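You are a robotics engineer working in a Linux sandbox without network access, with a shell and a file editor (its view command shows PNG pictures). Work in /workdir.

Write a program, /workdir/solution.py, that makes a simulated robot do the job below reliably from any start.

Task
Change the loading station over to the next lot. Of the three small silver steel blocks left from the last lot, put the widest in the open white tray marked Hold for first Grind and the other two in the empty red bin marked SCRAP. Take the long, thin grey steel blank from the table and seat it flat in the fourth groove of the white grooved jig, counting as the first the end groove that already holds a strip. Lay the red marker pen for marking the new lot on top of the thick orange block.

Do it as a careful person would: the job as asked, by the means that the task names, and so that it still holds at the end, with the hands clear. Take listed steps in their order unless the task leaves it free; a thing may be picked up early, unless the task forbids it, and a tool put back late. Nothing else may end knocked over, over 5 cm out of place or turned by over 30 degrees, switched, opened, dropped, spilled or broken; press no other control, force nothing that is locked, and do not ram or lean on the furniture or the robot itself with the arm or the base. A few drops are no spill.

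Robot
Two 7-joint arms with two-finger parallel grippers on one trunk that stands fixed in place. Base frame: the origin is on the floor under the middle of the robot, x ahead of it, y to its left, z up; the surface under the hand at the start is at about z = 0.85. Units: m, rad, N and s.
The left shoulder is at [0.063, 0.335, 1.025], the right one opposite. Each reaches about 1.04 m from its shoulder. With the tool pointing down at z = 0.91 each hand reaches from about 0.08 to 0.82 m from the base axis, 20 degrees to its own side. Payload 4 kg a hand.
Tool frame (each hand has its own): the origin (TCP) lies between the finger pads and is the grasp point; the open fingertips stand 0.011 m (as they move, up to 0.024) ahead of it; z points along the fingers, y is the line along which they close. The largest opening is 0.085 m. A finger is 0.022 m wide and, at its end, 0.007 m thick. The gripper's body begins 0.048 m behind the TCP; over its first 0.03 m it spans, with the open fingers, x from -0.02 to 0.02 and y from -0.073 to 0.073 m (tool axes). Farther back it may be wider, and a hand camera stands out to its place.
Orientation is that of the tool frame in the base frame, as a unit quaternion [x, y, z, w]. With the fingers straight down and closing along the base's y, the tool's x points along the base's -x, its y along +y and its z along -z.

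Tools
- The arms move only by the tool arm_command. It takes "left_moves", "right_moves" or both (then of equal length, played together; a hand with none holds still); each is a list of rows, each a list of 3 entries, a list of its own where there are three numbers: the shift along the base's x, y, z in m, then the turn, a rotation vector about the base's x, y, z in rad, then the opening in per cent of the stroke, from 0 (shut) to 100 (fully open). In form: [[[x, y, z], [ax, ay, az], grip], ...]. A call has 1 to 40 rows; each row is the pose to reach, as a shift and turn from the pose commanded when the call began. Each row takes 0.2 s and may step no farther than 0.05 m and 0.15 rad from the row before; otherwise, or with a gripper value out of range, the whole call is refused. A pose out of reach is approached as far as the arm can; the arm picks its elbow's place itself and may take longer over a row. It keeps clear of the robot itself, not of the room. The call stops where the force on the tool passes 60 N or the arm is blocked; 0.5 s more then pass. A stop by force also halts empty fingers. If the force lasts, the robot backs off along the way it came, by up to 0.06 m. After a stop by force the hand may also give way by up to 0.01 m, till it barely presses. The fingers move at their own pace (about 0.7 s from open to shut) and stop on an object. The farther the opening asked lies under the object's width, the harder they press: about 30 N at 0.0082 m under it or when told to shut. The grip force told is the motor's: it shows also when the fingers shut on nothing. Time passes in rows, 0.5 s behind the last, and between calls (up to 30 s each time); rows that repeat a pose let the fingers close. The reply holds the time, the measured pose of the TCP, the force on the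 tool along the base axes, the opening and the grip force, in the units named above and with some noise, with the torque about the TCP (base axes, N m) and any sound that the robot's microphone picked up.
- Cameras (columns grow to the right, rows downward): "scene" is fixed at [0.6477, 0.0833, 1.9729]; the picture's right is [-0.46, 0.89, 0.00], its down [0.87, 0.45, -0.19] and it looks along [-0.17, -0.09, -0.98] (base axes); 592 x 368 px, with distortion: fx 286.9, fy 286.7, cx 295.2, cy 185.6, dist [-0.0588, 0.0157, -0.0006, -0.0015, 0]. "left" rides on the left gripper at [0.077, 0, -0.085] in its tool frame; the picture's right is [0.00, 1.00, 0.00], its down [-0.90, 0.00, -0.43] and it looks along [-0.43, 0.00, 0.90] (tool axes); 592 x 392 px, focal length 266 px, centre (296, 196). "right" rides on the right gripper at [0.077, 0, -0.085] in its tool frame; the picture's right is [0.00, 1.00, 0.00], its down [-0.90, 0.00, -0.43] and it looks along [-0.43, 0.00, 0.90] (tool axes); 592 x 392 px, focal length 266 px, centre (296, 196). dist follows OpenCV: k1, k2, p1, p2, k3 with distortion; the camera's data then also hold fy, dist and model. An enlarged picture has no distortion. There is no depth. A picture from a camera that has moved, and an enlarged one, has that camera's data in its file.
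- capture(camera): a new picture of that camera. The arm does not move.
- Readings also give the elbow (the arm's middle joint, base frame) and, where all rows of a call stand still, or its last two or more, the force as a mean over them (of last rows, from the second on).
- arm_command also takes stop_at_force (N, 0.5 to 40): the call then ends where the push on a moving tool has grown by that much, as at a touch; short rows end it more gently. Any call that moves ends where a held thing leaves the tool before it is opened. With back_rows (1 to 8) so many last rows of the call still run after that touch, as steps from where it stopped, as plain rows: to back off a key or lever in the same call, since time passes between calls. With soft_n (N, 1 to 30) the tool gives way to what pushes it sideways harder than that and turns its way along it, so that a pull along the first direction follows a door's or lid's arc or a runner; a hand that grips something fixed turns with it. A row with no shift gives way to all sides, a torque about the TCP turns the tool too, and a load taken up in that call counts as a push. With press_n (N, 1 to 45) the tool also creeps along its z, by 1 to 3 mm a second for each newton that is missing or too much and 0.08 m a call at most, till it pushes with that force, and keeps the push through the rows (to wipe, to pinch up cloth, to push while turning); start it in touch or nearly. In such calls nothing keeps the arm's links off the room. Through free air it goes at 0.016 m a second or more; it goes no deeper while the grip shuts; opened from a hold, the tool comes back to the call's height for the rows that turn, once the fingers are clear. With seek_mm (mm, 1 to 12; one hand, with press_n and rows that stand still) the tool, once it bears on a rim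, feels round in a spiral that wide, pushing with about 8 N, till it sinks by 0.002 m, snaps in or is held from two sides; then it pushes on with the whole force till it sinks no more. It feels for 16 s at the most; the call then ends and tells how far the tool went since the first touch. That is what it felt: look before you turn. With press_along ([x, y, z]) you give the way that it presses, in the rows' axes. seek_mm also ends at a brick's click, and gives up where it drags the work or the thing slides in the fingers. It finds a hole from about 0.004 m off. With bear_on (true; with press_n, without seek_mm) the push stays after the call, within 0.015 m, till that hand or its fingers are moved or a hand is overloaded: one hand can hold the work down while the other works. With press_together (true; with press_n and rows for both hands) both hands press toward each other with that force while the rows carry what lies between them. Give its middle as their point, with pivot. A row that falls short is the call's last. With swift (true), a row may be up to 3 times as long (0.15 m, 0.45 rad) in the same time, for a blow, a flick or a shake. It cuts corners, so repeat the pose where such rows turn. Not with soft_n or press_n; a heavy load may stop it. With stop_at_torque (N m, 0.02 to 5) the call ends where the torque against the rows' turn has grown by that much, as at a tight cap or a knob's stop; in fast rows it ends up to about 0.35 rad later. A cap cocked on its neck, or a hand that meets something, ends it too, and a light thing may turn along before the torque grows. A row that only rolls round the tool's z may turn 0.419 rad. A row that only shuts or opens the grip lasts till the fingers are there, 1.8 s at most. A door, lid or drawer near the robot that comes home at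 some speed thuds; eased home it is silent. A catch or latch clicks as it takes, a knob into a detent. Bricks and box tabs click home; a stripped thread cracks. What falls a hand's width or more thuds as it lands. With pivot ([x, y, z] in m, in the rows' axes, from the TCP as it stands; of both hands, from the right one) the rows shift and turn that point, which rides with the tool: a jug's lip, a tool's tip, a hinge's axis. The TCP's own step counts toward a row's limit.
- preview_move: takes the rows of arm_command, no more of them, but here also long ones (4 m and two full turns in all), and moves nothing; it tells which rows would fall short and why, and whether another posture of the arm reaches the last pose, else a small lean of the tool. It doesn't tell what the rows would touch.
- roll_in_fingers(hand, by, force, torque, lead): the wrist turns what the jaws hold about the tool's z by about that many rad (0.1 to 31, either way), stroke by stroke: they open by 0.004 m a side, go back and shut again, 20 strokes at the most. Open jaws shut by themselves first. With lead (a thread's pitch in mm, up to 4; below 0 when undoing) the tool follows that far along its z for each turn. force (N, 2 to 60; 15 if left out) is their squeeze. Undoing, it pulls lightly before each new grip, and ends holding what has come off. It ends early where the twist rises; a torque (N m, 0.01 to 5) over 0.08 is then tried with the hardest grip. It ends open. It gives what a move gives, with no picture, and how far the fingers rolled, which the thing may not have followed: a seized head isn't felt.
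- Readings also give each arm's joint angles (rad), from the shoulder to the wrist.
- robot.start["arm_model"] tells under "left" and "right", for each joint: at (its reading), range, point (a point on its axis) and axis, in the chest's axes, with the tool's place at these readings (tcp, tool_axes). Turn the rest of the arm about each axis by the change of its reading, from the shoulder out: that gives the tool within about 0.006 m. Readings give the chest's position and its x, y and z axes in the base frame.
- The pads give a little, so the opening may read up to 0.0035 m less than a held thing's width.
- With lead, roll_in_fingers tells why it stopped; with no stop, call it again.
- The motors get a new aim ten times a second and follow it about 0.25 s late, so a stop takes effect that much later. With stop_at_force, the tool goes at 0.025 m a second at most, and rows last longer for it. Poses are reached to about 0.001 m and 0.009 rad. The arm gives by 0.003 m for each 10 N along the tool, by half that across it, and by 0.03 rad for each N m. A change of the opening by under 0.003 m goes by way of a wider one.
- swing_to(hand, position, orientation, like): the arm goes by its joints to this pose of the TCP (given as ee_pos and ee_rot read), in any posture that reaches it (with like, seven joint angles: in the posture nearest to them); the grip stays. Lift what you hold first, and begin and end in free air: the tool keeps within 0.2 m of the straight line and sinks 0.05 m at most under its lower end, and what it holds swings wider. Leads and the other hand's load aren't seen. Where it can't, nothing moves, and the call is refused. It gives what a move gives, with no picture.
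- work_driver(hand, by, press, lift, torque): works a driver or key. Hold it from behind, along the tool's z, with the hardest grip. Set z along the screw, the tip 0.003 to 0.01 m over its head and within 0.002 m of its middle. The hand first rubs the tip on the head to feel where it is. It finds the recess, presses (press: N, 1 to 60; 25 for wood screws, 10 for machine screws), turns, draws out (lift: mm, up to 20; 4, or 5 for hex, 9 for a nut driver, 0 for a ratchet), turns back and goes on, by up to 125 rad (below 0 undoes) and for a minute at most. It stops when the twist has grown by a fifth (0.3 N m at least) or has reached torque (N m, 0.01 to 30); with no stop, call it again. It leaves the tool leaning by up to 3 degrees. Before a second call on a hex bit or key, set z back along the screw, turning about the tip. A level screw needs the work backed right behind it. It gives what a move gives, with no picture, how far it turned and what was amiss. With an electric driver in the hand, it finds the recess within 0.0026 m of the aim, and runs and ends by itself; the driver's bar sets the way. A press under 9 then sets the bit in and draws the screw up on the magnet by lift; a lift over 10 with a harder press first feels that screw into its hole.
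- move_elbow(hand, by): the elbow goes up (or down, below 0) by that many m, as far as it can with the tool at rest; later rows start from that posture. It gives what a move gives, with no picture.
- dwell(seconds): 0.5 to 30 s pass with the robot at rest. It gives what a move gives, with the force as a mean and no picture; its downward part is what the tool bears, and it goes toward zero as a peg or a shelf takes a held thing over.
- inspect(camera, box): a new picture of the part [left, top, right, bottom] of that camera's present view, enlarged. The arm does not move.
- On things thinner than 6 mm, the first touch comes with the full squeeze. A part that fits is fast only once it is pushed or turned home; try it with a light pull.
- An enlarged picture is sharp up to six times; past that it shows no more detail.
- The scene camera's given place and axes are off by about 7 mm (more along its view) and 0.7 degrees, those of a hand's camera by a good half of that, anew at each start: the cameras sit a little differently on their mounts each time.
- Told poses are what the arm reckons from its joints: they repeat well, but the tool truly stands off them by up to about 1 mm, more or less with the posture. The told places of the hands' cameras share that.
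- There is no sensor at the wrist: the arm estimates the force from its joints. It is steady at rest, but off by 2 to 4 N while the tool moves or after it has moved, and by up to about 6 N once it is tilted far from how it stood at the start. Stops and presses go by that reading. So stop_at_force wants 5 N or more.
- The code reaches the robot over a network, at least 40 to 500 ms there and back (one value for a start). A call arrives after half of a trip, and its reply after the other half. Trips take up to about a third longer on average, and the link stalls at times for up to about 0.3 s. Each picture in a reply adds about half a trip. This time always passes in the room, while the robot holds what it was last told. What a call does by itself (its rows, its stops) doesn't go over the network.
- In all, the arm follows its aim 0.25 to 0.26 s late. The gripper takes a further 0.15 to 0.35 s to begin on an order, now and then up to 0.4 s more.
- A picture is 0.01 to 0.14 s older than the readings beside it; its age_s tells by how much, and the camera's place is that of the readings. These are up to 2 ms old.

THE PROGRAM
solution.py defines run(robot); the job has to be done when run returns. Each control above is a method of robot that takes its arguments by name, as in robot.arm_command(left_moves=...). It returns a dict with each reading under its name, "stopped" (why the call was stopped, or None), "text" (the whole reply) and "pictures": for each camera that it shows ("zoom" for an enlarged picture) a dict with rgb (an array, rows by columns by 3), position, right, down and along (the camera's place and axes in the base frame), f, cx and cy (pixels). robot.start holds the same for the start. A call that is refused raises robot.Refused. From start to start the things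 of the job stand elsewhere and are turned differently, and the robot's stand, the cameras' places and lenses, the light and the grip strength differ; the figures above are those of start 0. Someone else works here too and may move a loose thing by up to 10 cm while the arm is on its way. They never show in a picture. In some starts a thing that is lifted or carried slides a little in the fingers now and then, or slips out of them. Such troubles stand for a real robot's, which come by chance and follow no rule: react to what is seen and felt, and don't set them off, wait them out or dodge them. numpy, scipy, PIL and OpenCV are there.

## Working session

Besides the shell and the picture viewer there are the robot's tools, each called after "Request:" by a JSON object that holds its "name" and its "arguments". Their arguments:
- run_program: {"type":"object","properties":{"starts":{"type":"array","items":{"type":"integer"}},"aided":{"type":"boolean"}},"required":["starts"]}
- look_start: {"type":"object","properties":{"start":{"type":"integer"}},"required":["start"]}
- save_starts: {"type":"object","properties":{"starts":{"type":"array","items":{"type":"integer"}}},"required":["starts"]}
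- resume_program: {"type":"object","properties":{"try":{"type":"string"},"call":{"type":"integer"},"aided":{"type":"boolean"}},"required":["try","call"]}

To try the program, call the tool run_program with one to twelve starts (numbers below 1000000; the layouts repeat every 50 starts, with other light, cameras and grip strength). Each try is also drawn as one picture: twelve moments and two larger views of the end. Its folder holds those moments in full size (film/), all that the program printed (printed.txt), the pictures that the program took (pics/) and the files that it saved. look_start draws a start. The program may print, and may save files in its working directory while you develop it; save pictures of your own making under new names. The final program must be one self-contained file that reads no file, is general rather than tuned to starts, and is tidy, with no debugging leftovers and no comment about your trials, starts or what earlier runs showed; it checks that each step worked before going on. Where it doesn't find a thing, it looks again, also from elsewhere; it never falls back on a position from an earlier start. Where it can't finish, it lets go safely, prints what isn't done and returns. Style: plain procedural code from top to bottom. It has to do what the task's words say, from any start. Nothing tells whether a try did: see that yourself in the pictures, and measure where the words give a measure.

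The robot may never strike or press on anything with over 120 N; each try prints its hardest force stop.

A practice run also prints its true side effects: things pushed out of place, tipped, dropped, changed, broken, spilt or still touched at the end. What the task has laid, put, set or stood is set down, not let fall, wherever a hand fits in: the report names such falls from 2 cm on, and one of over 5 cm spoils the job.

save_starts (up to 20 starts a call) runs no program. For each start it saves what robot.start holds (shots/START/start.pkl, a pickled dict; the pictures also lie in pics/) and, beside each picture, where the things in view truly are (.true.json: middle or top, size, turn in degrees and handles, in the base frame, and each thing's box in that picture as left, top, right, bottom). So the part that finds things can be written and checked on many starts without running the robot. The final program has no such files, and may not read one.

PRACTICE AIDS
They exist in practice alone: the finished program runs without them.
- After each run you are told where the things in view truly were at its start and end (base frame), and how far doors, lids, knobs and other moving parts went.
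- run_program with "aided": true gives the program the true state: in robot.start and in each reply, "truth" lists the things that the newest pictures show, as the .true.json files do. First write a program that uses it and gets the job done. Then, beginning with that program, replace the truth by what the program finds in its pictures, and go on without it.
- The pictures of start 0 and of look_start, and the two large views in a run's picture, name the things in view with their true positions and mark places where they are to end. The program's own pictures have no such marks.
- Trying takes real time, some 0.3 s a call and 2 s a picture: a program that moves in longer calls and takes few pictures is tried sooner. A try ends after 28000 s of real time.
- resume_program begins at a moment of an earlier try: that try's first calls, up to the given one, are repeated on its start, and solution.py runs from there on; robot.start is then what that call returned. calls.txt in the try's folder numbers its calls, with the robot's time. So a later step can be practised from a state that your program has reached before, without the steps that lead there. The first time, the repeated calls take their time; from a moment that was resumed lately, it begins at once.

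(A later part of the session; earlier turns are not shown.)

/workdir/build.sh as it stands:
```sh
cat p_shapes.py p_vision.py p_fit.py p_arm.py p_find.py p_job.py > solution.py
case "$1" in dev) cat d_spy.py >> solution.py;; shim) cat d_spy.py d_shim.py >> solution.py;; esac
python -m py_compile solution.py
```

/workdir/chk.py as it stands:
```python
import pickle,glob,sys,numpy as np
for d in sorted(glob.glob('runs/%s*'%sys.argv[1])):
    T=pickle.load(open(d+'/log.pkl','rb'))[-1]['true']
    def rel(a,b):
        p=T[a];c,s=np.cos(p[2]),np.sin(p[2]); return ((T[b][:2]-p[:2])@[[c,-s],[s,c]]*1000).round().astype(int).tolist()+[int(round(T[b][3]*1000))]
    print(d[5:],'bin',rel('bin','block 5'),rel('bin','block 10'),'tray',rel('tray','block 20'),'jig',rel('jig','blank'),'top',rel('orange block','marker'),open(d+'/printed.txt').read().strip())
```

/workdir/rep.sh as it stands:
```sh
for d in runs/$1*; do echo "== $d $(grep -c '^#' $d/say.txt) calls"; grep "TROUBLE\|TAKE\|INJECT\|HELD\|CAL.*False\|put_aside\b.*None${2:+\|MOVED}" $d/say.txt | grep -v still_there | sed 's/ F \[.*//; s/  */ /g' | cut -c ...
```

Request:
{"name": "run_program", "arguments": {"starts": [6044,1011,6041,6003,6010,6019,6021,6026,6034,6037], "aided": true}}

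```text
start 6044: the program ran to its end; ended at 328 s after 139 calls; force stops 0; side effects: none; picture: runs/068_start6044/film.png
truly, at the start (base frame, m): gauge block middle [0.344, -0.199, 0.854], turned 149.0 degrees; scrap bin middle [0.727, -0.287, 0.907], turned 0.0 degrees; gauge block middle [0.342, -0.337, 0.854], turned 94.0 degrees; gauge block middle [0.651, 0.157, 0.854], turned -146.0 degrees; parts tray middle [0.814, 0.197, 0.876], turned -108.0 degrees; steel blank middle [0.433, 0.026, 0.851], turned 8.0 degrees; fourth jig groove top [0.536, -0.236, 0.9], turned -90.0 degrees; marker pen middle [0.355, 0.112, 0.859], turned 40.0 degrees; stop block middle [0.559, -0.059, 0.875], turned -90.0 degrees; ground strip middle [0.536, -0.129, 0.902], turned 0.0 degrees; loading jig middle [0.536, -0.255, 0.878], turned -90.0 degrees; plastic guide middle [0.47, -0.543, 0.86], turned -91.0 degrees
truly, at the end (base frame, m): gauge block middle [0.734, -0.248, 0.858], turned 168.0 degrees; scrap bin middle [0.727, -0.287, 0.907], turned 0.0 degrees; gauge block middle [0.735, -0.288, 0.858], turned 169.0 degrees; gauge block middle [0.794, 0.203, 0.858], turned -19.0 degrees; parts tray middle [0.814, 0.197, 0.876], turned -108.0 degrees; steel blank middle [0.536, -0.235, 0.902], turned 0.0 degrees; fourth jig groove top [0.536, -0.236, 0.9], turned -90.0 degrees; marker pen middle [0.558, -0.052, 0.909], turned 0.0 degrees; stop block middle [0.559, -0.059, 0.875], turned -90.0 degrees; plastic guide middle [0.47, -0.645, 0.86], turned -92.0 degrees; plastic spacer middle [0.456, -0.584, 0.862], turned -94.0 degrees; plastic spacer middle [0.457, -0.584, 0.86], turned -91.0 degrees; plastic spacer middle [0.466, -0.592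, 0.86], turned -91.0 degrees; plastic spacer middle [0.465, -0.577, 0.86], turned -91.0 degrees; plastic spacer middle [0.46, -0.569, 0.86], turned -91.0 degrees; acrylic frame middle [0.468, -0.712, 0.854], turned -92.0 degrees
truly, parts that move: line two start button slides from 0 (shut) to 4 (open) mm: -0 at the start, -0 to -0 on the way, -0 at the end; line two direction switch turns from -45 (shut) to 45 (open) degrees: 0 at the start, 0 to 0 on the way, 0 at the end

start 1011: the program ran to its end; ended at 332 s after 135 calls; force stops 0; side effects: none; picture: runs/068_start1011/film.png
truly, at the start (base frame, m): gauge block middle [0.283, -0.182, 0.854], turned -158.0 degrees; scrap bin middle [0.66, -0.311, 0.907], turned 0.0 degrees; gauge block middle [0.307, -0.379, 0.854], turned 27.0 degrees; gauge block middle [0.56, 0.133, 0.854], turned -100.0 degrees; parts tray middle [0.733, 0.167, 0.876], turned 117.0 degrees; steel blank middle [0.311, -0.006, 0.851], turned -24.0 degrees; fourth jig groove top [0.486, -0.236, 0.9], turned -90.0 degrees; marker pen middle [0.394, 0.073, 0.859], turned 175.0 degrees; stop block middle [0.509, -0.059, 0.875], turned -90.0 degrees; ground strip middle [0.486, -0.129, 0.902], turned 0.0 degrees; loading jig middle [0.486, -0.255, 0.878], turned -90.0 degrees
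truly, at the end (base frame, m): scrap bin middle [0.66, -0.311, 0.907], turned 0.0 degrees; gauge block middle [0.659, -0.35, 0.858], turned 0.0 degrees; gauge block middle [0.69, 0.167, 0.858], turned -153.0 degrees; parts tray middle [0.733, 0.167, 0.876], turned 117.0 degrees; steel blank middle [0.488, -0.236, 0.902], turned 0.0 degrees; fourth jig groove top [0.486, -0.236, 0.9], turned -90.0 degrees; marker pen middle [0.509, -0.047, 0.909], turned -180.0 degrees; stop block middle [0.509, -0.059, 0.875], turned -90.0 degrees; plastic guide middle [0.42, -0.645, 0.86], turned -92.0 degrees; plastic spacer middle [0.406, -0.584, 0.862], turned -94.0 degrees; plastic spacer middle [0.416, -0.592, 0.86], turned -91.0 degrees; plastic spacer middle [0.407, -0.584, 0.86], turned -91.0 degrees; plastic spacer middle [0.415, -0.577, 0.86], turned -91.0 degrees; acrylic frame middle [0.418, -0.712, 0.854], turned -92.0 degrees; plastic spacer middle [0.418, -0.569, 0.862], turned -94.0 degrees; plastic spacer middle [0.41, -0.569, 0.86], turned -91.0 degrees
truly, parts that move: line two start button slides from 0 (shut) to 4 (open) mm: -0 at the start, -0 to -0 on the way, -0 at the end; line two direction switch turns from -45 (shut) to 45 (open) degrees: 0 at the start, 0 to 0 on the way, 0 at the end; line one start button slides from 0 (shut) to 4 (open) mm: -0 at the start, -0 to -0 on the way, -0 at the end

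start 6041: the program ran to its end; ended at 321 s after 132 calls; force stops 0; side effects: none; picture: runs/068_start6041/film.png
truly, at the start (base frame, m): gauge block middle [0.368, -0.11, 0.854], turned -165.0 degrees; scrap bin middle [0.766, -0.197, 0.909], turned 172.0 degrees; gauge block middle [0.348, -0.155, 0.854], turned 113.0 degrees; gauge block middle [0.649, 0.219, 0.854], turned 174.0 degrees; parts tray middle [0.824, 0.282, 0.876], turned -90.0 degrees; steel blank middle [0.56, 0.132, 0.851], turned -179.0 degrees; fourth jig groove top [0.536, -0.136, 0.9], turned -90.0 degrees; marker pen middle [0.468, 0.218, 0.859], turned 14.0 degrees; stop block middle [0.559, 0.041, 0.875], turned -90.0 degrees; ground strip middle [0.536, -0.03, 0.902], turned 0.0 degrees; loading jig middle [0.536, -0.156, 0.878], turned -90.0 degrees; plastic guide middle [0.47, -0.443, 0.86], turned -91.0 degrees
truly, at the end (base frame, m): scrap bin middle [0.766, -0.197, 0.909], turned 172.0 degrees; gauge block middle [0.76, -0.217, 0.86], turned 172.0 degrees; gauge block middle [0.802, 0.283, 0.858], turned -180.0 degrees; parts tray middle [0.824, 0.282, 0.876], turned -90.0 degrees; steel blank middle [0.536, -0.136, 0.902], turned 0.0 degrees; fourth jig groove top [0.536, -0.136, 0.9], turned -90.0 degrees; marker pen middle [0.557, 0.047, 0.909], turned 0.0 degrees; stop block middle [0.559, 0.041, 0.875], turned -90.0 degrees; acrylic frame middle [0.468, -0.612, 0.854], turned -92.0 degrees; microfibre cloth middle [0.491, 0.619, 0.853], its own corners [[0.317, 0.78, 0.853], [0.332, 0.456, 0.854], [0.655, 0.465, 0.853], [0.64, 0.788, 0.855]], 100% lying open; plastic guide middle [0.47, -0.545, 0.86], turned -92.0 degrees; plastic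 spacer middle [0.466, -0.492, 0.86], turned -91.0 degrees; plastic spacer middle [0.456, -0.484, 0.862], turned -95.0 degrees; plastic spacer middle [0.457, -0.484, 0.86], turned -91.0 degrees; plastic spacer middle [0.465, -0.477, 0.86], turned -91.0 degrees; plastic spacer middle [0.46, -0.469, 0.86], turned -91.0 degrees
truly, parts that move: line two start button slides from 0 (shut) to 4 (open) mm: -0 at the start, -0 to -0 on the way, -0 at the end; line two direction switch turns from -45 (shut) to 45 (open) degrees: 0 at the start, 0 to 0 on the way, 0 at the end

start 6003: the program ran to its end; ended at 341 s after 146 calls; force stops 0; side effects: none; picture: runs/068_start6003/film.png
truly, at the start (base frame, m): gauge block middle [0.255, -0.103, 0.854], turned -29.0 degrees; scrap bin middle [0.596, -0.134, 0.907], turned -18.0 degrees; gauge block middle [0.307, -0.279, 0.854], turned 8.0 degrees; gauge block middle [0.437, 0.211, 0.854], turned -152.0 degrees; parts tray middle [0.674, 0.332, 0.876], turned -90.0 degrees; steel blank middle [0.243, 0.082, 0.851], turned 92.0 degrees; fourth jig groove top [0.386, -0.086, 0.9], turned -90.0 degrees; marker pen middle [0.346, 0.219, 0.859], turned 69.0 degrees; stop block middle [0.409, 0.091, 0.875], turned -90.0 degrees; loading jig middle [0.386, -0.106, 0.878], turned -90.0 degrees; ground strip middle [0.386, 0.02, 0.902], turned 0.0 degrees; plastic guide middle [0.32, -0.393, 0.86], turned -91.0 degrees; line two start button middle [0.723, -0.132, 0.982], slid to -0.0 (shut 0.0, open 0.004); plastic spacer middle [0.307, -0.411, 0.86], turned -91.0 degrees; plastic spacer middle [0.318, -0.419, 0.862], turned -95.0 degrees; plastic spacer middle [0.31, -0.419, 0.86], turned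 -91.0 degrees
truly, at the end (base frame, m): gauge block middle [0.593, -0.135, 0.858], turned -17.0 degrees; scrap bin middle [0.596, -0.134, 0.907], turned -18.0 degrees; gauge block middle [0.572, -0.17, 0.858], turned 72.0 degrees; gauge block middle [0.673, 0.332, 0.858], turned 0.0 degrees; parts tray middle [0.674, 0.332, 0.876], turned -90.0 degrees; steel blank middle [0.387, -0.087, 0.902], turned -180.0 degrees; fourth jig groove top [0.386, -0.086, 0.9], turned -90.0 degrees; marker pen middle [0.407, 0.097, 0.909], turned 0.0 degrees; stop block middle [0.409, 0.091, 0.875], turned -90.0 degrees; microfibre cloth middle [0.341, 0.669, 0.853], its own corners [[0.167, 0.83, 0.853], [0.182, 0.506, 0.854], [0.505, 0.515, 0.853], [0.49, 0.838, 0.855]], 100% lying open; acrylic frame middle [0.318, -0.562, 0.854], turned -92.0 degrees; plastic guide middle [0.32, -0.495, 0.86], turned -92.0 degrees; parts tray middle [0.547, -0.746, 0.876], turned -92.0 degrees; plastic spacer middle [0.316, -0.442, 0.86], turned -91.0 degrees; plastic spacer middle [0.306, -0.434, 0.862], turned -95.0 degrees; plastic spacer middle [0.307, -0.434, 0.86], turned -91.0 degrees
truly, parts that move: line two start button slides from 0 (shut) to 4 (open) mm: -0 at the start, -0 to -0 on the way, -0 at the end; line two direction switch turns from -45 (shut) to 45 (open) degrees: 0 at the start, 0 to 0 on the way, 0 at the end

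start 6010: the program ran to its end; ended at 384 s after 154 calls; force stops 0; side effects: none; picture: runs/068_start6010/film.png
truly, at the start (base frame, m): gauge block middle [0.23, -0.153, 0.854], turned 68.0 degrees; scrap bin middle [0.672, -0.232, 0.909], turned 0.0 degrees; gauge block middle [0.273, -0.293, 0.854], turned -87.0 degrees; gauge block middle [0.512, 0.242, 0.854], turned -120.0 degrees; parts tray middle [0.724, 0.282, 0.876], turned -90.0 degrees; steel blank middle [0.387, 0.117, 0.851], turned 176.0 degrees; fourth jig groove top [0.436, -0.136, 0.9], turned -90.0 degrees; marker pen middle [0.416, 0.171, 0.859], turned 8.0 degrees; stop block middle [0.459, 0.041, 0.875], turned -90.0 degrees; loading jig middle [0.436, -0.155, 0.878], turned -90.0 degrees; ground strip middle [0.436, -0.029, 0.902], turned 0.0 degrees; plastic guide middle [0.37, -0.443, 0.86], turned -91.0 degrees; plastic spacer middle [0.358, -0.461, 0.86], turned -91.0 degrees; plastic spacer middle [0.368, -0.469, 0.862], turned -94.0 degrees; plastic spacer middle [0.36, -0.469, 0.86], turned -91.0 degrees
truly, at the end (base frame, m): gauge block middle [0.669, -0.252, 0.86], turned 0.0 degrees; scrap bin middle [0.672, -0.232, 0.909], turned 0.0 degrees; gauge block middle [0.662, -0.171, 0.86], turned 0.0 degrees; gauge block middle [0.706, 0.283, 0.858], turned 1.0 degrees; parts tray middle [0.724, 0.282, 0.876], turned -90.0 degrees; steel blank middle [0.439, -0.135, 0.902], turned 180.0 degrees; fourth jig groove top [0.436, -0.136, 0.9], turned -90.0 degrees; marker pen middle [0.459, 0.05, 0.909], turned 0.0 degrees; stop block middle [0.459, 0.041, 0.875], turned -90.0 degrees; microfibre cloth middle [0.391, 0.619, 0.853], its own corners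 [[0.217, 0.78, 0.853], [0.232, 0.456, 0.854], [0.555, 0.465, 0.853], [0.54, 0.788, 0.855]], 100% lying open; acrylic frame middle [0.368, -0.612, 0.854], turned -92.0 degrees; plastic guide middle [0.37, -0.545, 0.86], turned -92.0 degrees; plastic spacer middle [0.366, -0.492, 0.86], turned -91.0 degrees; plastic spacer middle [0.356, -0.484, 0.862], turned -94.0 degrees; plastic spacer middle [0.357, -0.484, 0.86], turned -91.0 degrees; plastic spacer middle [0.365, -0.477, 0.86], turned -91.0 degrees
truly, parts that move: line two start button slides from 0 (shut) to 4 (open) mm: -0 at the start, -0 to -0 on the way, -0 at the end; line one start button slides from 0 (shut) to 4 (open) mm: -0 at the start, -0 to -0 on the way, -0 at the end; line two direction switch turns from -45 (shut) to 45 (open) degrees: 0 at the start, 0 to 0 on the way, 0 at the end

start 6019: the program ran to its end; ended at 429 s after 168 calls; force stops 0; side effects: none; picture: runs/068_start6019/film.png
truly, at the start (base frame, m): gauge block middle [0.328, -0.125, 0.854], turned 166.0 degrees; scrap bin middle [0.66, -0.311, 0.907], turned 0.0 degrees; gauge block middle [0.303, -0.226, 0.854], turned -5.0 degrees; gauge block middle [0.601, 0.09, 0.854], turned -138.0 degrees; parts tray middle [0.774, 0.182, 0.876], turned -90.0 degrees; steel blank middle [0.276, 0.049, 0.851], turned -75.0 degrees; fourth jig groove top [0.486, -0.236, 0.9], turned -90.0 degrees; marker pen middle [0.435, 0.147, 0.859], turned 84.0 degrees; stop block middle [0.509, -0.059, 0.875], turned -90.0 degrees; ground strip middle [0.486, -0.129, 0.902], turned 0.0 degrees; loading jig middle [0.486, -0.255, 0.878], turned -90.0 degrees; plastic guide middle [0.42, -0.543, 0.86],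 turned -91.0 degrees; plastic spacer middle [0.408, -0.561, 0.86], turned -91.0 degrees
truly, at the end (base frame, m): scrap bin middle [0.66, -0.311, 0.907], turned 0.0 degrees; gauge block middle [0.661, -0.312, 0.858], turned -180.0 degrees; gauge block middle [0.744, 0.203, 0.858], turned -179.0 degrees; parts tray middle [0.774, 0.182, 0.876], turned -90.0 degrees; steel blank middle [0.487, -0.236, 0.902], turned 0.0 degrees; fourth jig groove top [0.486, -0.236, 0.9], turned -90.0 degrees; marker pen middle [0.51, -0.05, 0.91], turned 0.0 degrees; stop block middle [0.509, -0.059, 0.875], turned -90.0 degrees; plastic guide middle [0.42, -0.645, 0.86], turned -92.0 degrees; plastic spacer middle [0.406, -0.584, 0.862], turned -94.0 degrees; plastic spacer middle [0.416, -0.592, 0.86], turned -91.0 degrees; plastic spacer middle [0.407, -0.584, 0.86], turned -91.0 degrees; plastic spacer middle [0.415, -0.577, 0.86], turned -91.0 degrees; plastic spacer middle [0.418, -0.569, 0.862], turned -94.0 degrees; acrylic frame middle [0.418, -0.712, 0.854], turned -92.0 degrees; plastic spacer middle [0.41, -0.569, 0.86], turned -91.0 degrees
truly, parts that move: line two start button slides from 0 (shut) to 4 (open) mm: -0 at the start, -0 to -0 on the way, -0 at the end; line two direction switch turns from -45 (shut) to 45 (open) degrees: 0 at the start, 0 to 0 on the way, 0 at the end

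start 6021: the program ran to its end; ended at 346 s after 138 calls; force stops 0; side effects: none; picture: runs/068_start6021/film.png
truly, at the start (base frame, m): gauge block middle [0.355, -0.253, 0.854], turned 23.0 degrees; scrap bin middle [0.66, -0.311, 0.907], turned 0.0 degrees; gauge block middle [0.347, -0.37, 0.854], turned -27.0 degrees; gauge block middle [0.606, 0.081, 0.854], turned -40.0 degrees; parts tray middle [0.774, 0.182, 0.876], turned -90.0 degrees; steel blank middle [0.296, -0.096, 0.851], turned -123.0 degrees; fourth jig groove top [0.486, -0.236, 0.9], turned -90.0 degrees; marker pen middle [0.37, 0.117, 0.859], turned 103.0 degrees; stop block middle [0.476, -0.038, 0.875], turned 95.0 degrees; ground strip middle [0.486, -0.129, 0.902], turned 0.0 degrees; loading jig middle [0.486, -0.255, 0.878], turned -90.0 degrees
truly, at the end (base frame, m): scrap bin middle [0.66, -0.311, 0.907], turned 0.0 degrees; gauge block middle [0.652, -0.352, 0.858], turned 180.0 degrees; gauge block middle [0.755, 0.182, 0.858], turned -180.0 degrees; parts tray middle [0.774, 0.182, 0.876], turned -90.0 degrees; steel blank middle [0.487, -0.236, 0.902], turned 180.0 degrees; fourth jig groove top [0.486, -0.236, 0.9], turned -90.0 degrees; marker pen middle [0.476, -0.046, 0.909], turned -175.0 degrees; stop block middle [0.476, -0.038, 0.875], turned 95.0 degrees; plastic guide middle [0.42, -0.645, 0.86], turned -92.0 degrees; plastic spacer middle [0.406, -0.584, 0.862], turned -94.0 degrees; plastic spacer middle [0.416, -0.592, 0.86], turned -91.0 degrees; plastic spacer middle [0.407, -0.584, 0.86], turned -91.0 degrees; plastic spacer middle [0.415, -0.577, 0.86], turned -91.0 degrees; acrylic frame middle [0.418, -0.712, 0.854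], turned -92.0 degrees; plastic spacer middle [0.418, -0.569, 0.862], turned -94.0 degrees; plastic spacer middle [0.41, -0.569, 0.86], turned -91.0 degrees
truly, parts that move: line two start button slides from 0 (shut) to 4 (open) mm: -0 at the start, -0 to -0 on the way, -0 at the end; line two direction switch turns from -45 (shut) to 45 (open) degrees: 0 at the start, 0 to 0 on the way, 0 at the end; line one start button slides from 0 (shut) to 4 (open) mm: -0 at the start, -0 to -0 on the way, -0 at the end

start 6026: the program ran to its end; ended at 343 s after 132 calls; force stops 0; side effects: none; picture: runs/068_start6026/film.png
truly, at the start (base frame, m): gauge block middle [0.312, -0.212, 0.854], turned 121.0 degrees; scrap bin middle [0.66, -0.261, 0.907], turned 0.0 degrees; gauge block middle [0.269, -0.275, 0.854], turned -179.0 degrees; gauge block middle [0.605, 0.173, 0.854], turned -20.0 degrees; parts tray middle [0.774, 0.232, 0.876], turned -90.0 degrees; steel blank middle [0.306, -0.087, 0.851], turned -105.0 degrees; fourth jig groove top [0.486, -0.186, 0.9], turned -90.0 degrees; marker pen middle [0.432, 0.149, 0.859], turned 35.0 degrees; stop block middle [0.509, -0.009, 0.875], turned -90.0 degrees; ground strip middle [0.486, -0.08, 0.902], turned 0.0 degrees; loading jig middle [0.486, -0.206, 0.878], turned -90.0 degrees
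truly, at the end (base frame, m): gauge block middle [0.661, -0.263, 0.858], turned 0.0 degrees; scrap bin middle [0.66, -0.261, 0.907], turned 0.0 degrees; gauge block middle [0.66, -0.302, 0.858], turned 0.0 degrees; gauge block middle [0.753, 0.232, 0.858], turned -1.0 degrees; parts tray middle [0.774, 0.232, 0.876], turned -90.0 degrees; steel blank middle [0.487, -0.187, 0.902], turned 179.0 degrees; fourth jig groove top [0.486, -0.186, 0.9], turned -90.0 degrees; marker pen middle [0.507, -0.003, 0.909], turned 0.0 degrees; stop block middle [0.509, -0.009, 0.875], turned -90.0 degrees; acrylic frame middle [0.418, -0.662, 0.854], turned -92.0 degrees; plastic guide middle [0.42, -0.595, 0.86], turned -92.0 degrees; plastic spacer middle [0.416, -0.542, 0.86], turned -91.0 degrees; plastic spacer middle [0.406, -0.534, 0.862], turned -95.0 degrees; microfibre cloth middle [0.441, 0.569, 0.853], its own corners [[0.267, 0.73, 0.853], [0.282, 0.406, 0.854], [0.605, 0.415, 0.853], [0.59, 0.738, 0.855]], 100% lying open; plastic spacer middle [0.407, -0.534, 0.86], turned -91.0 degrees; plastic spacer middle [0.415, -0.527, 0.86], turned -91.0 degrees
truly, parts that move: line two start button slides from 0 (shut) to 4 (open) mm: -0 at the start, -0 to -0 on the way, -0 at the end

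start 6034: the program ran to its end; ended at 344 s after 140 calls; force stops 0; side effects: none; picture: runs/068_start6034/film.png
truly, at the start (base frame, m): gauge block middle [0.343, -0.144, 0.854], turned 140.0 degrees; scrap bin middle [0.66, -0.211, 0.907], turned 0.0 degrees; gauge block middle [0.268, -0.204, 0.854], turned -32.0 degrees; gauge block middle [0.581, 0.262, 0.854], turned 44.0 degrees; parts tray middle [0.766, 0.293, 0.876], turned 97.0 degrees; steel blank middle [0.293, 0.02, 0.851], turned -79.0 degrees; fourth jig groove top [0.486, -0.136, 0.9], turned -90.0 degrees; marker pen middle [0.48, 0.208, 0.859], turned -154.0 degrees; stop block middle [0.509, 0.041, 0.875], turned -90.0 degrees; loading jig middle [0.486, -0.155, 0.878], turned -90.0 degrees; ground strip middle [0.486, -0.029, 0.902], turned 0.0 degrees; plastic guide middle [0.42, -0.443, 0.86], turned -91.0 degrees; plastic spacer middle [0.408, -0.461, 0.86], turned -91.0 degrees; plastic spacer middle [0.418, -0.469, 0.862], turned -94.0 degrees; plastic spacer middle [0.41, -0.469, 0.86], turned -91.0 degrees; plastic spacer middle [0.415, -0.477, 0.86], turned -91.0 degrees
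truly, at the end (base frame, m): scrap bin middle [0.66, -0.211, 0.907], turned 0.0 degrees; gauge block middle [0.663, -0.252, 0.858], turned -180.0 degrees; gauge block middle [0.745, 0.291, 0.858], turned -173.0 degrees; parts tray middle [0.766, 0.293, 0.876], turned 97.0 degrees; steel blank middle [0.487, -0.135, 0.902], turned 0.0 degrees; fourth jig groove top [0.486, -0.136, 0.9], turned -90.0 degrees; marker pen middle [0.505, 0.051, 0.909], turned 180.0 degrees; stop block middle [0.509, 0.041, 0.875], turned -90.0 degrees; acrylic frame middle [0.418, -0.612, 0.854], turned -92.0 degrees; microfibre cloth middle [0.441, 0.619, 0.853], its own corners [[0.267, 0.78, 0.853], [0.282, 0.456, 0.854], [0.605, 0.465, 0.853], [0.59, 0.788, 0.855]], 100% lying open; plastic guide middle [0.42, -0.545, 0.86], turned -92.0 degrees; plastic spacer middle [0.416, -0.492, 0.86], turned -91.0 degrees; plastic spacer middle [0.406, -0.484, 0.862], turned -94.0 degrees; plastic spacer middle [0.407, -0.484, 0.86], turned -91.0 degrees; plastic spacer middle [0.415, -0.477, 0.86], turned -91.0 degrees; plastic spacer middle [0.418, -0.469, 0.862], turned -94.0 degrees
truly, parts that move: line two start button slides from 0 (shut) to 4 (open) mm: -0 at the start, -0 to -0 on the way, -0 at the end; line two direction switch turns from -45 (shut) to 45 (open) degrees: 0 at the start, 0 to 0 on the way, 0 at the end

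start 6037: the program ran to its end; ended at 407 s after 159 calls; force stops 0; side effects: none; picture: runs/068_start6037/film.png
truly, at the start (base frame, m): gauge block middle [0.351, -0.198, 0.854], turned -41.0 degrees; scrap bin middle [0.688, -0.281, 0.907], turned -4.0 degrees; gauge block middle [0.339, -0.269, 0.854], turned -8.0 degrees; gauge block middle [0.59, 0.174, 0.854], turned -40.0 degrees; parts tray middle [0.765, 0.255, 0.876], turned -105.0 degrees; steel blank middle [0.512, 0.088, 0.851], turned -19.0 degrees; fourth jig groove top [0.486, -0.186, 0.9], turned -90.0 degrees; marker pen middle [0.406, 0.162, 0.859], turned -12.0 degrees; stop block middle [0.509, -0.009, 0.875], turned -90.0 degrees; ground strip middle [0.486, -0.08, 0.902], turned 0.0 degrees; loading jig middle [0.486, -0.206, 0.878], turned -90.0 degrees
truly, at the end (base frame, m): gauge block middle [0.69, -0.223, 0.858], turned -4.0 degrees; scrap bin middle [0.688, -0.281, 0.907], turned -4.0 degrees; gauge block middle [0.687, -0.302, 0.858], turned -4.0 degrees; gauge block middle [0.746, 0.26, 0.858], turned -15.0 degrees; parts tray middle [0.765, 0.255, 0.876], turned -105.0 degrees; steel blank middle [0.487, -0.186, 0.902], turned -1.0 degrees; fourth jig groove top [0.486, -0.186, 0.9], turned -90.0 degrees; marker pen middle [0.508, 0.001, 0.908], turned 0.0 degrees; stop block middle [0.509, -0.009, 0.875], turned -90.0 degrees; acrylic frame middle [0.418, -0.662, 0.854], turned -92.0 degrees; plastic guide middle [0.42, -0.595, 0.86], turned -92.0 degrees; plastic spacer middle [0.416, -0.542, 0.86], turned -91.0 degrees; plastic spacer middle [0.406, -0.534, 0.862], turned -95.0 degrees; microfibre cloth middle [0.441, 0.569, 0.853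], its own corners [[0.267, 0.73, 0.853], [0.282, 0.406, 0.854], [0.605, 0.415, 0.853], [0.59, 0.738, 0.855]], 100% lying open; plastic spacer middle [0.407, -0.534, 0.86], turned -91.0 degrees; plastic spacer middle [0.415, -0.527, 0.86], turned -91.0 degrees
truly, parts that move: line two start button slides from 0 (shut) to 4 (open) mm: -0 at the start, -0 to -0 on the way, -0 at the end; line two direction switch turns from -45 (shut) to 45 (open) degrees: 0 at the start, 0 to 0 on the way, 0 at the end; line one start button slides from 0 (shut) to 4 (open) mm: -0 at the start, -0 to -0 on the way, -0 at the end
```

```bash
cd /workdir; python chk.py 068; ./rep.sh 068 1 | grep -v "TAKE.*table\|HELD"
```

```text
068_start1011 bin [1, 0, 854] [-39, 1, 854] tray [20, 38, 854] jig [2, 0, 901] top [0, 12, 900] 
068_start6003 bin [-2, 3, 854] [-42, 12, 854] tray [0, -1, 854] jig [1, -1, 901] top [-2, 6, 900] 
068_start6010 bin [-20, 3, 855] [61, 10, 855] tray [-1, -18, 854] jig [3, 1, 901] top [0, 9, 900] 
068_start6019 bin [-41, -1, 854] [-1, -1, 854] tray [-21, -30, 854] jig [1, 0, 901] top [1, 9, 899] 
068_start6021 bin [-2, -14, 854] [-41, 8, 854] tray [0, -19, 854] jig [1, 0, 901] top [1, 8, 900] 
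068_start6026 bin [-2, -1, 854] [-41, 0, 854] tray [0, -21, 854] jig [1, -1, 901] top [-2, 6, 900] 
068_start6034 bin [38, 7, 854] [-41, -3, 854] tray [1, 21, 854] jig [1, 1, 901] top [-4, 10, 900] 
068_start6037 bin [58, 2, 854] [-21, 0, 854] tray [0, -20, 854] jig [1, 0, 901] top [-1, 10, 896] 
068_start6041 bin [62, -8, 855] [21, -3, 855] tray [-1, -22, 854] jig [0, 0, 901] top [-2, 6, 900] 
068_start6044 bin [39, -7, 854] [-1, -8, 854] tray [0, -21, 854] jig [0, 1, 901] top [-1, 7, 900] 
== runs/068_start1011 134 calls
== runs/068_start6003 145 calls
== runs/068_start6010 153 calls
 MOVED blank [0.387 0.117 3.072] [0.357 0.119 3.072]
== runs/068_start6019 167 calls
 MOVED marker [0.435 0.147 1.466] [0.369 0.202 1.536]
 TROUBLE RuntimeError('it is not between the fingers')
 TROUBLE RuntimeError('it slipped out of the fingers')
 MOVED marker [0.369 0.202 1.536] [0.433 0.074 0.768]
== runs/068_start6021 137 calls
== runs/068_start6026 131 calls
== runs/068_start6034 139 calls
== runs/068_start6037 158 calls
 MOVED marker [ 0.406 0.162 -0.209] [ 0.359 0.077 -0.733]
 TROUBLE RuntimeError('it is not between the fingers')
== runs/068_start6041 131 calls
== runs/068_start6044 138 calls
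```

```bash
cd /workdir && ./build.sh && wc -l solution.py && awk 'length>120' solution.py | wc -l && grep -n "spy\|truth\|pickle\|open(" solution.py | head; python -c "import ast;ast.parse(open('solution.py').read())"; for f in p_*.py; do cmp $f old/v14/$f; done; ls runs | tail -3
```

```text
1554 solution.py
0
068_start6037
068_start6041
068_start6044
```

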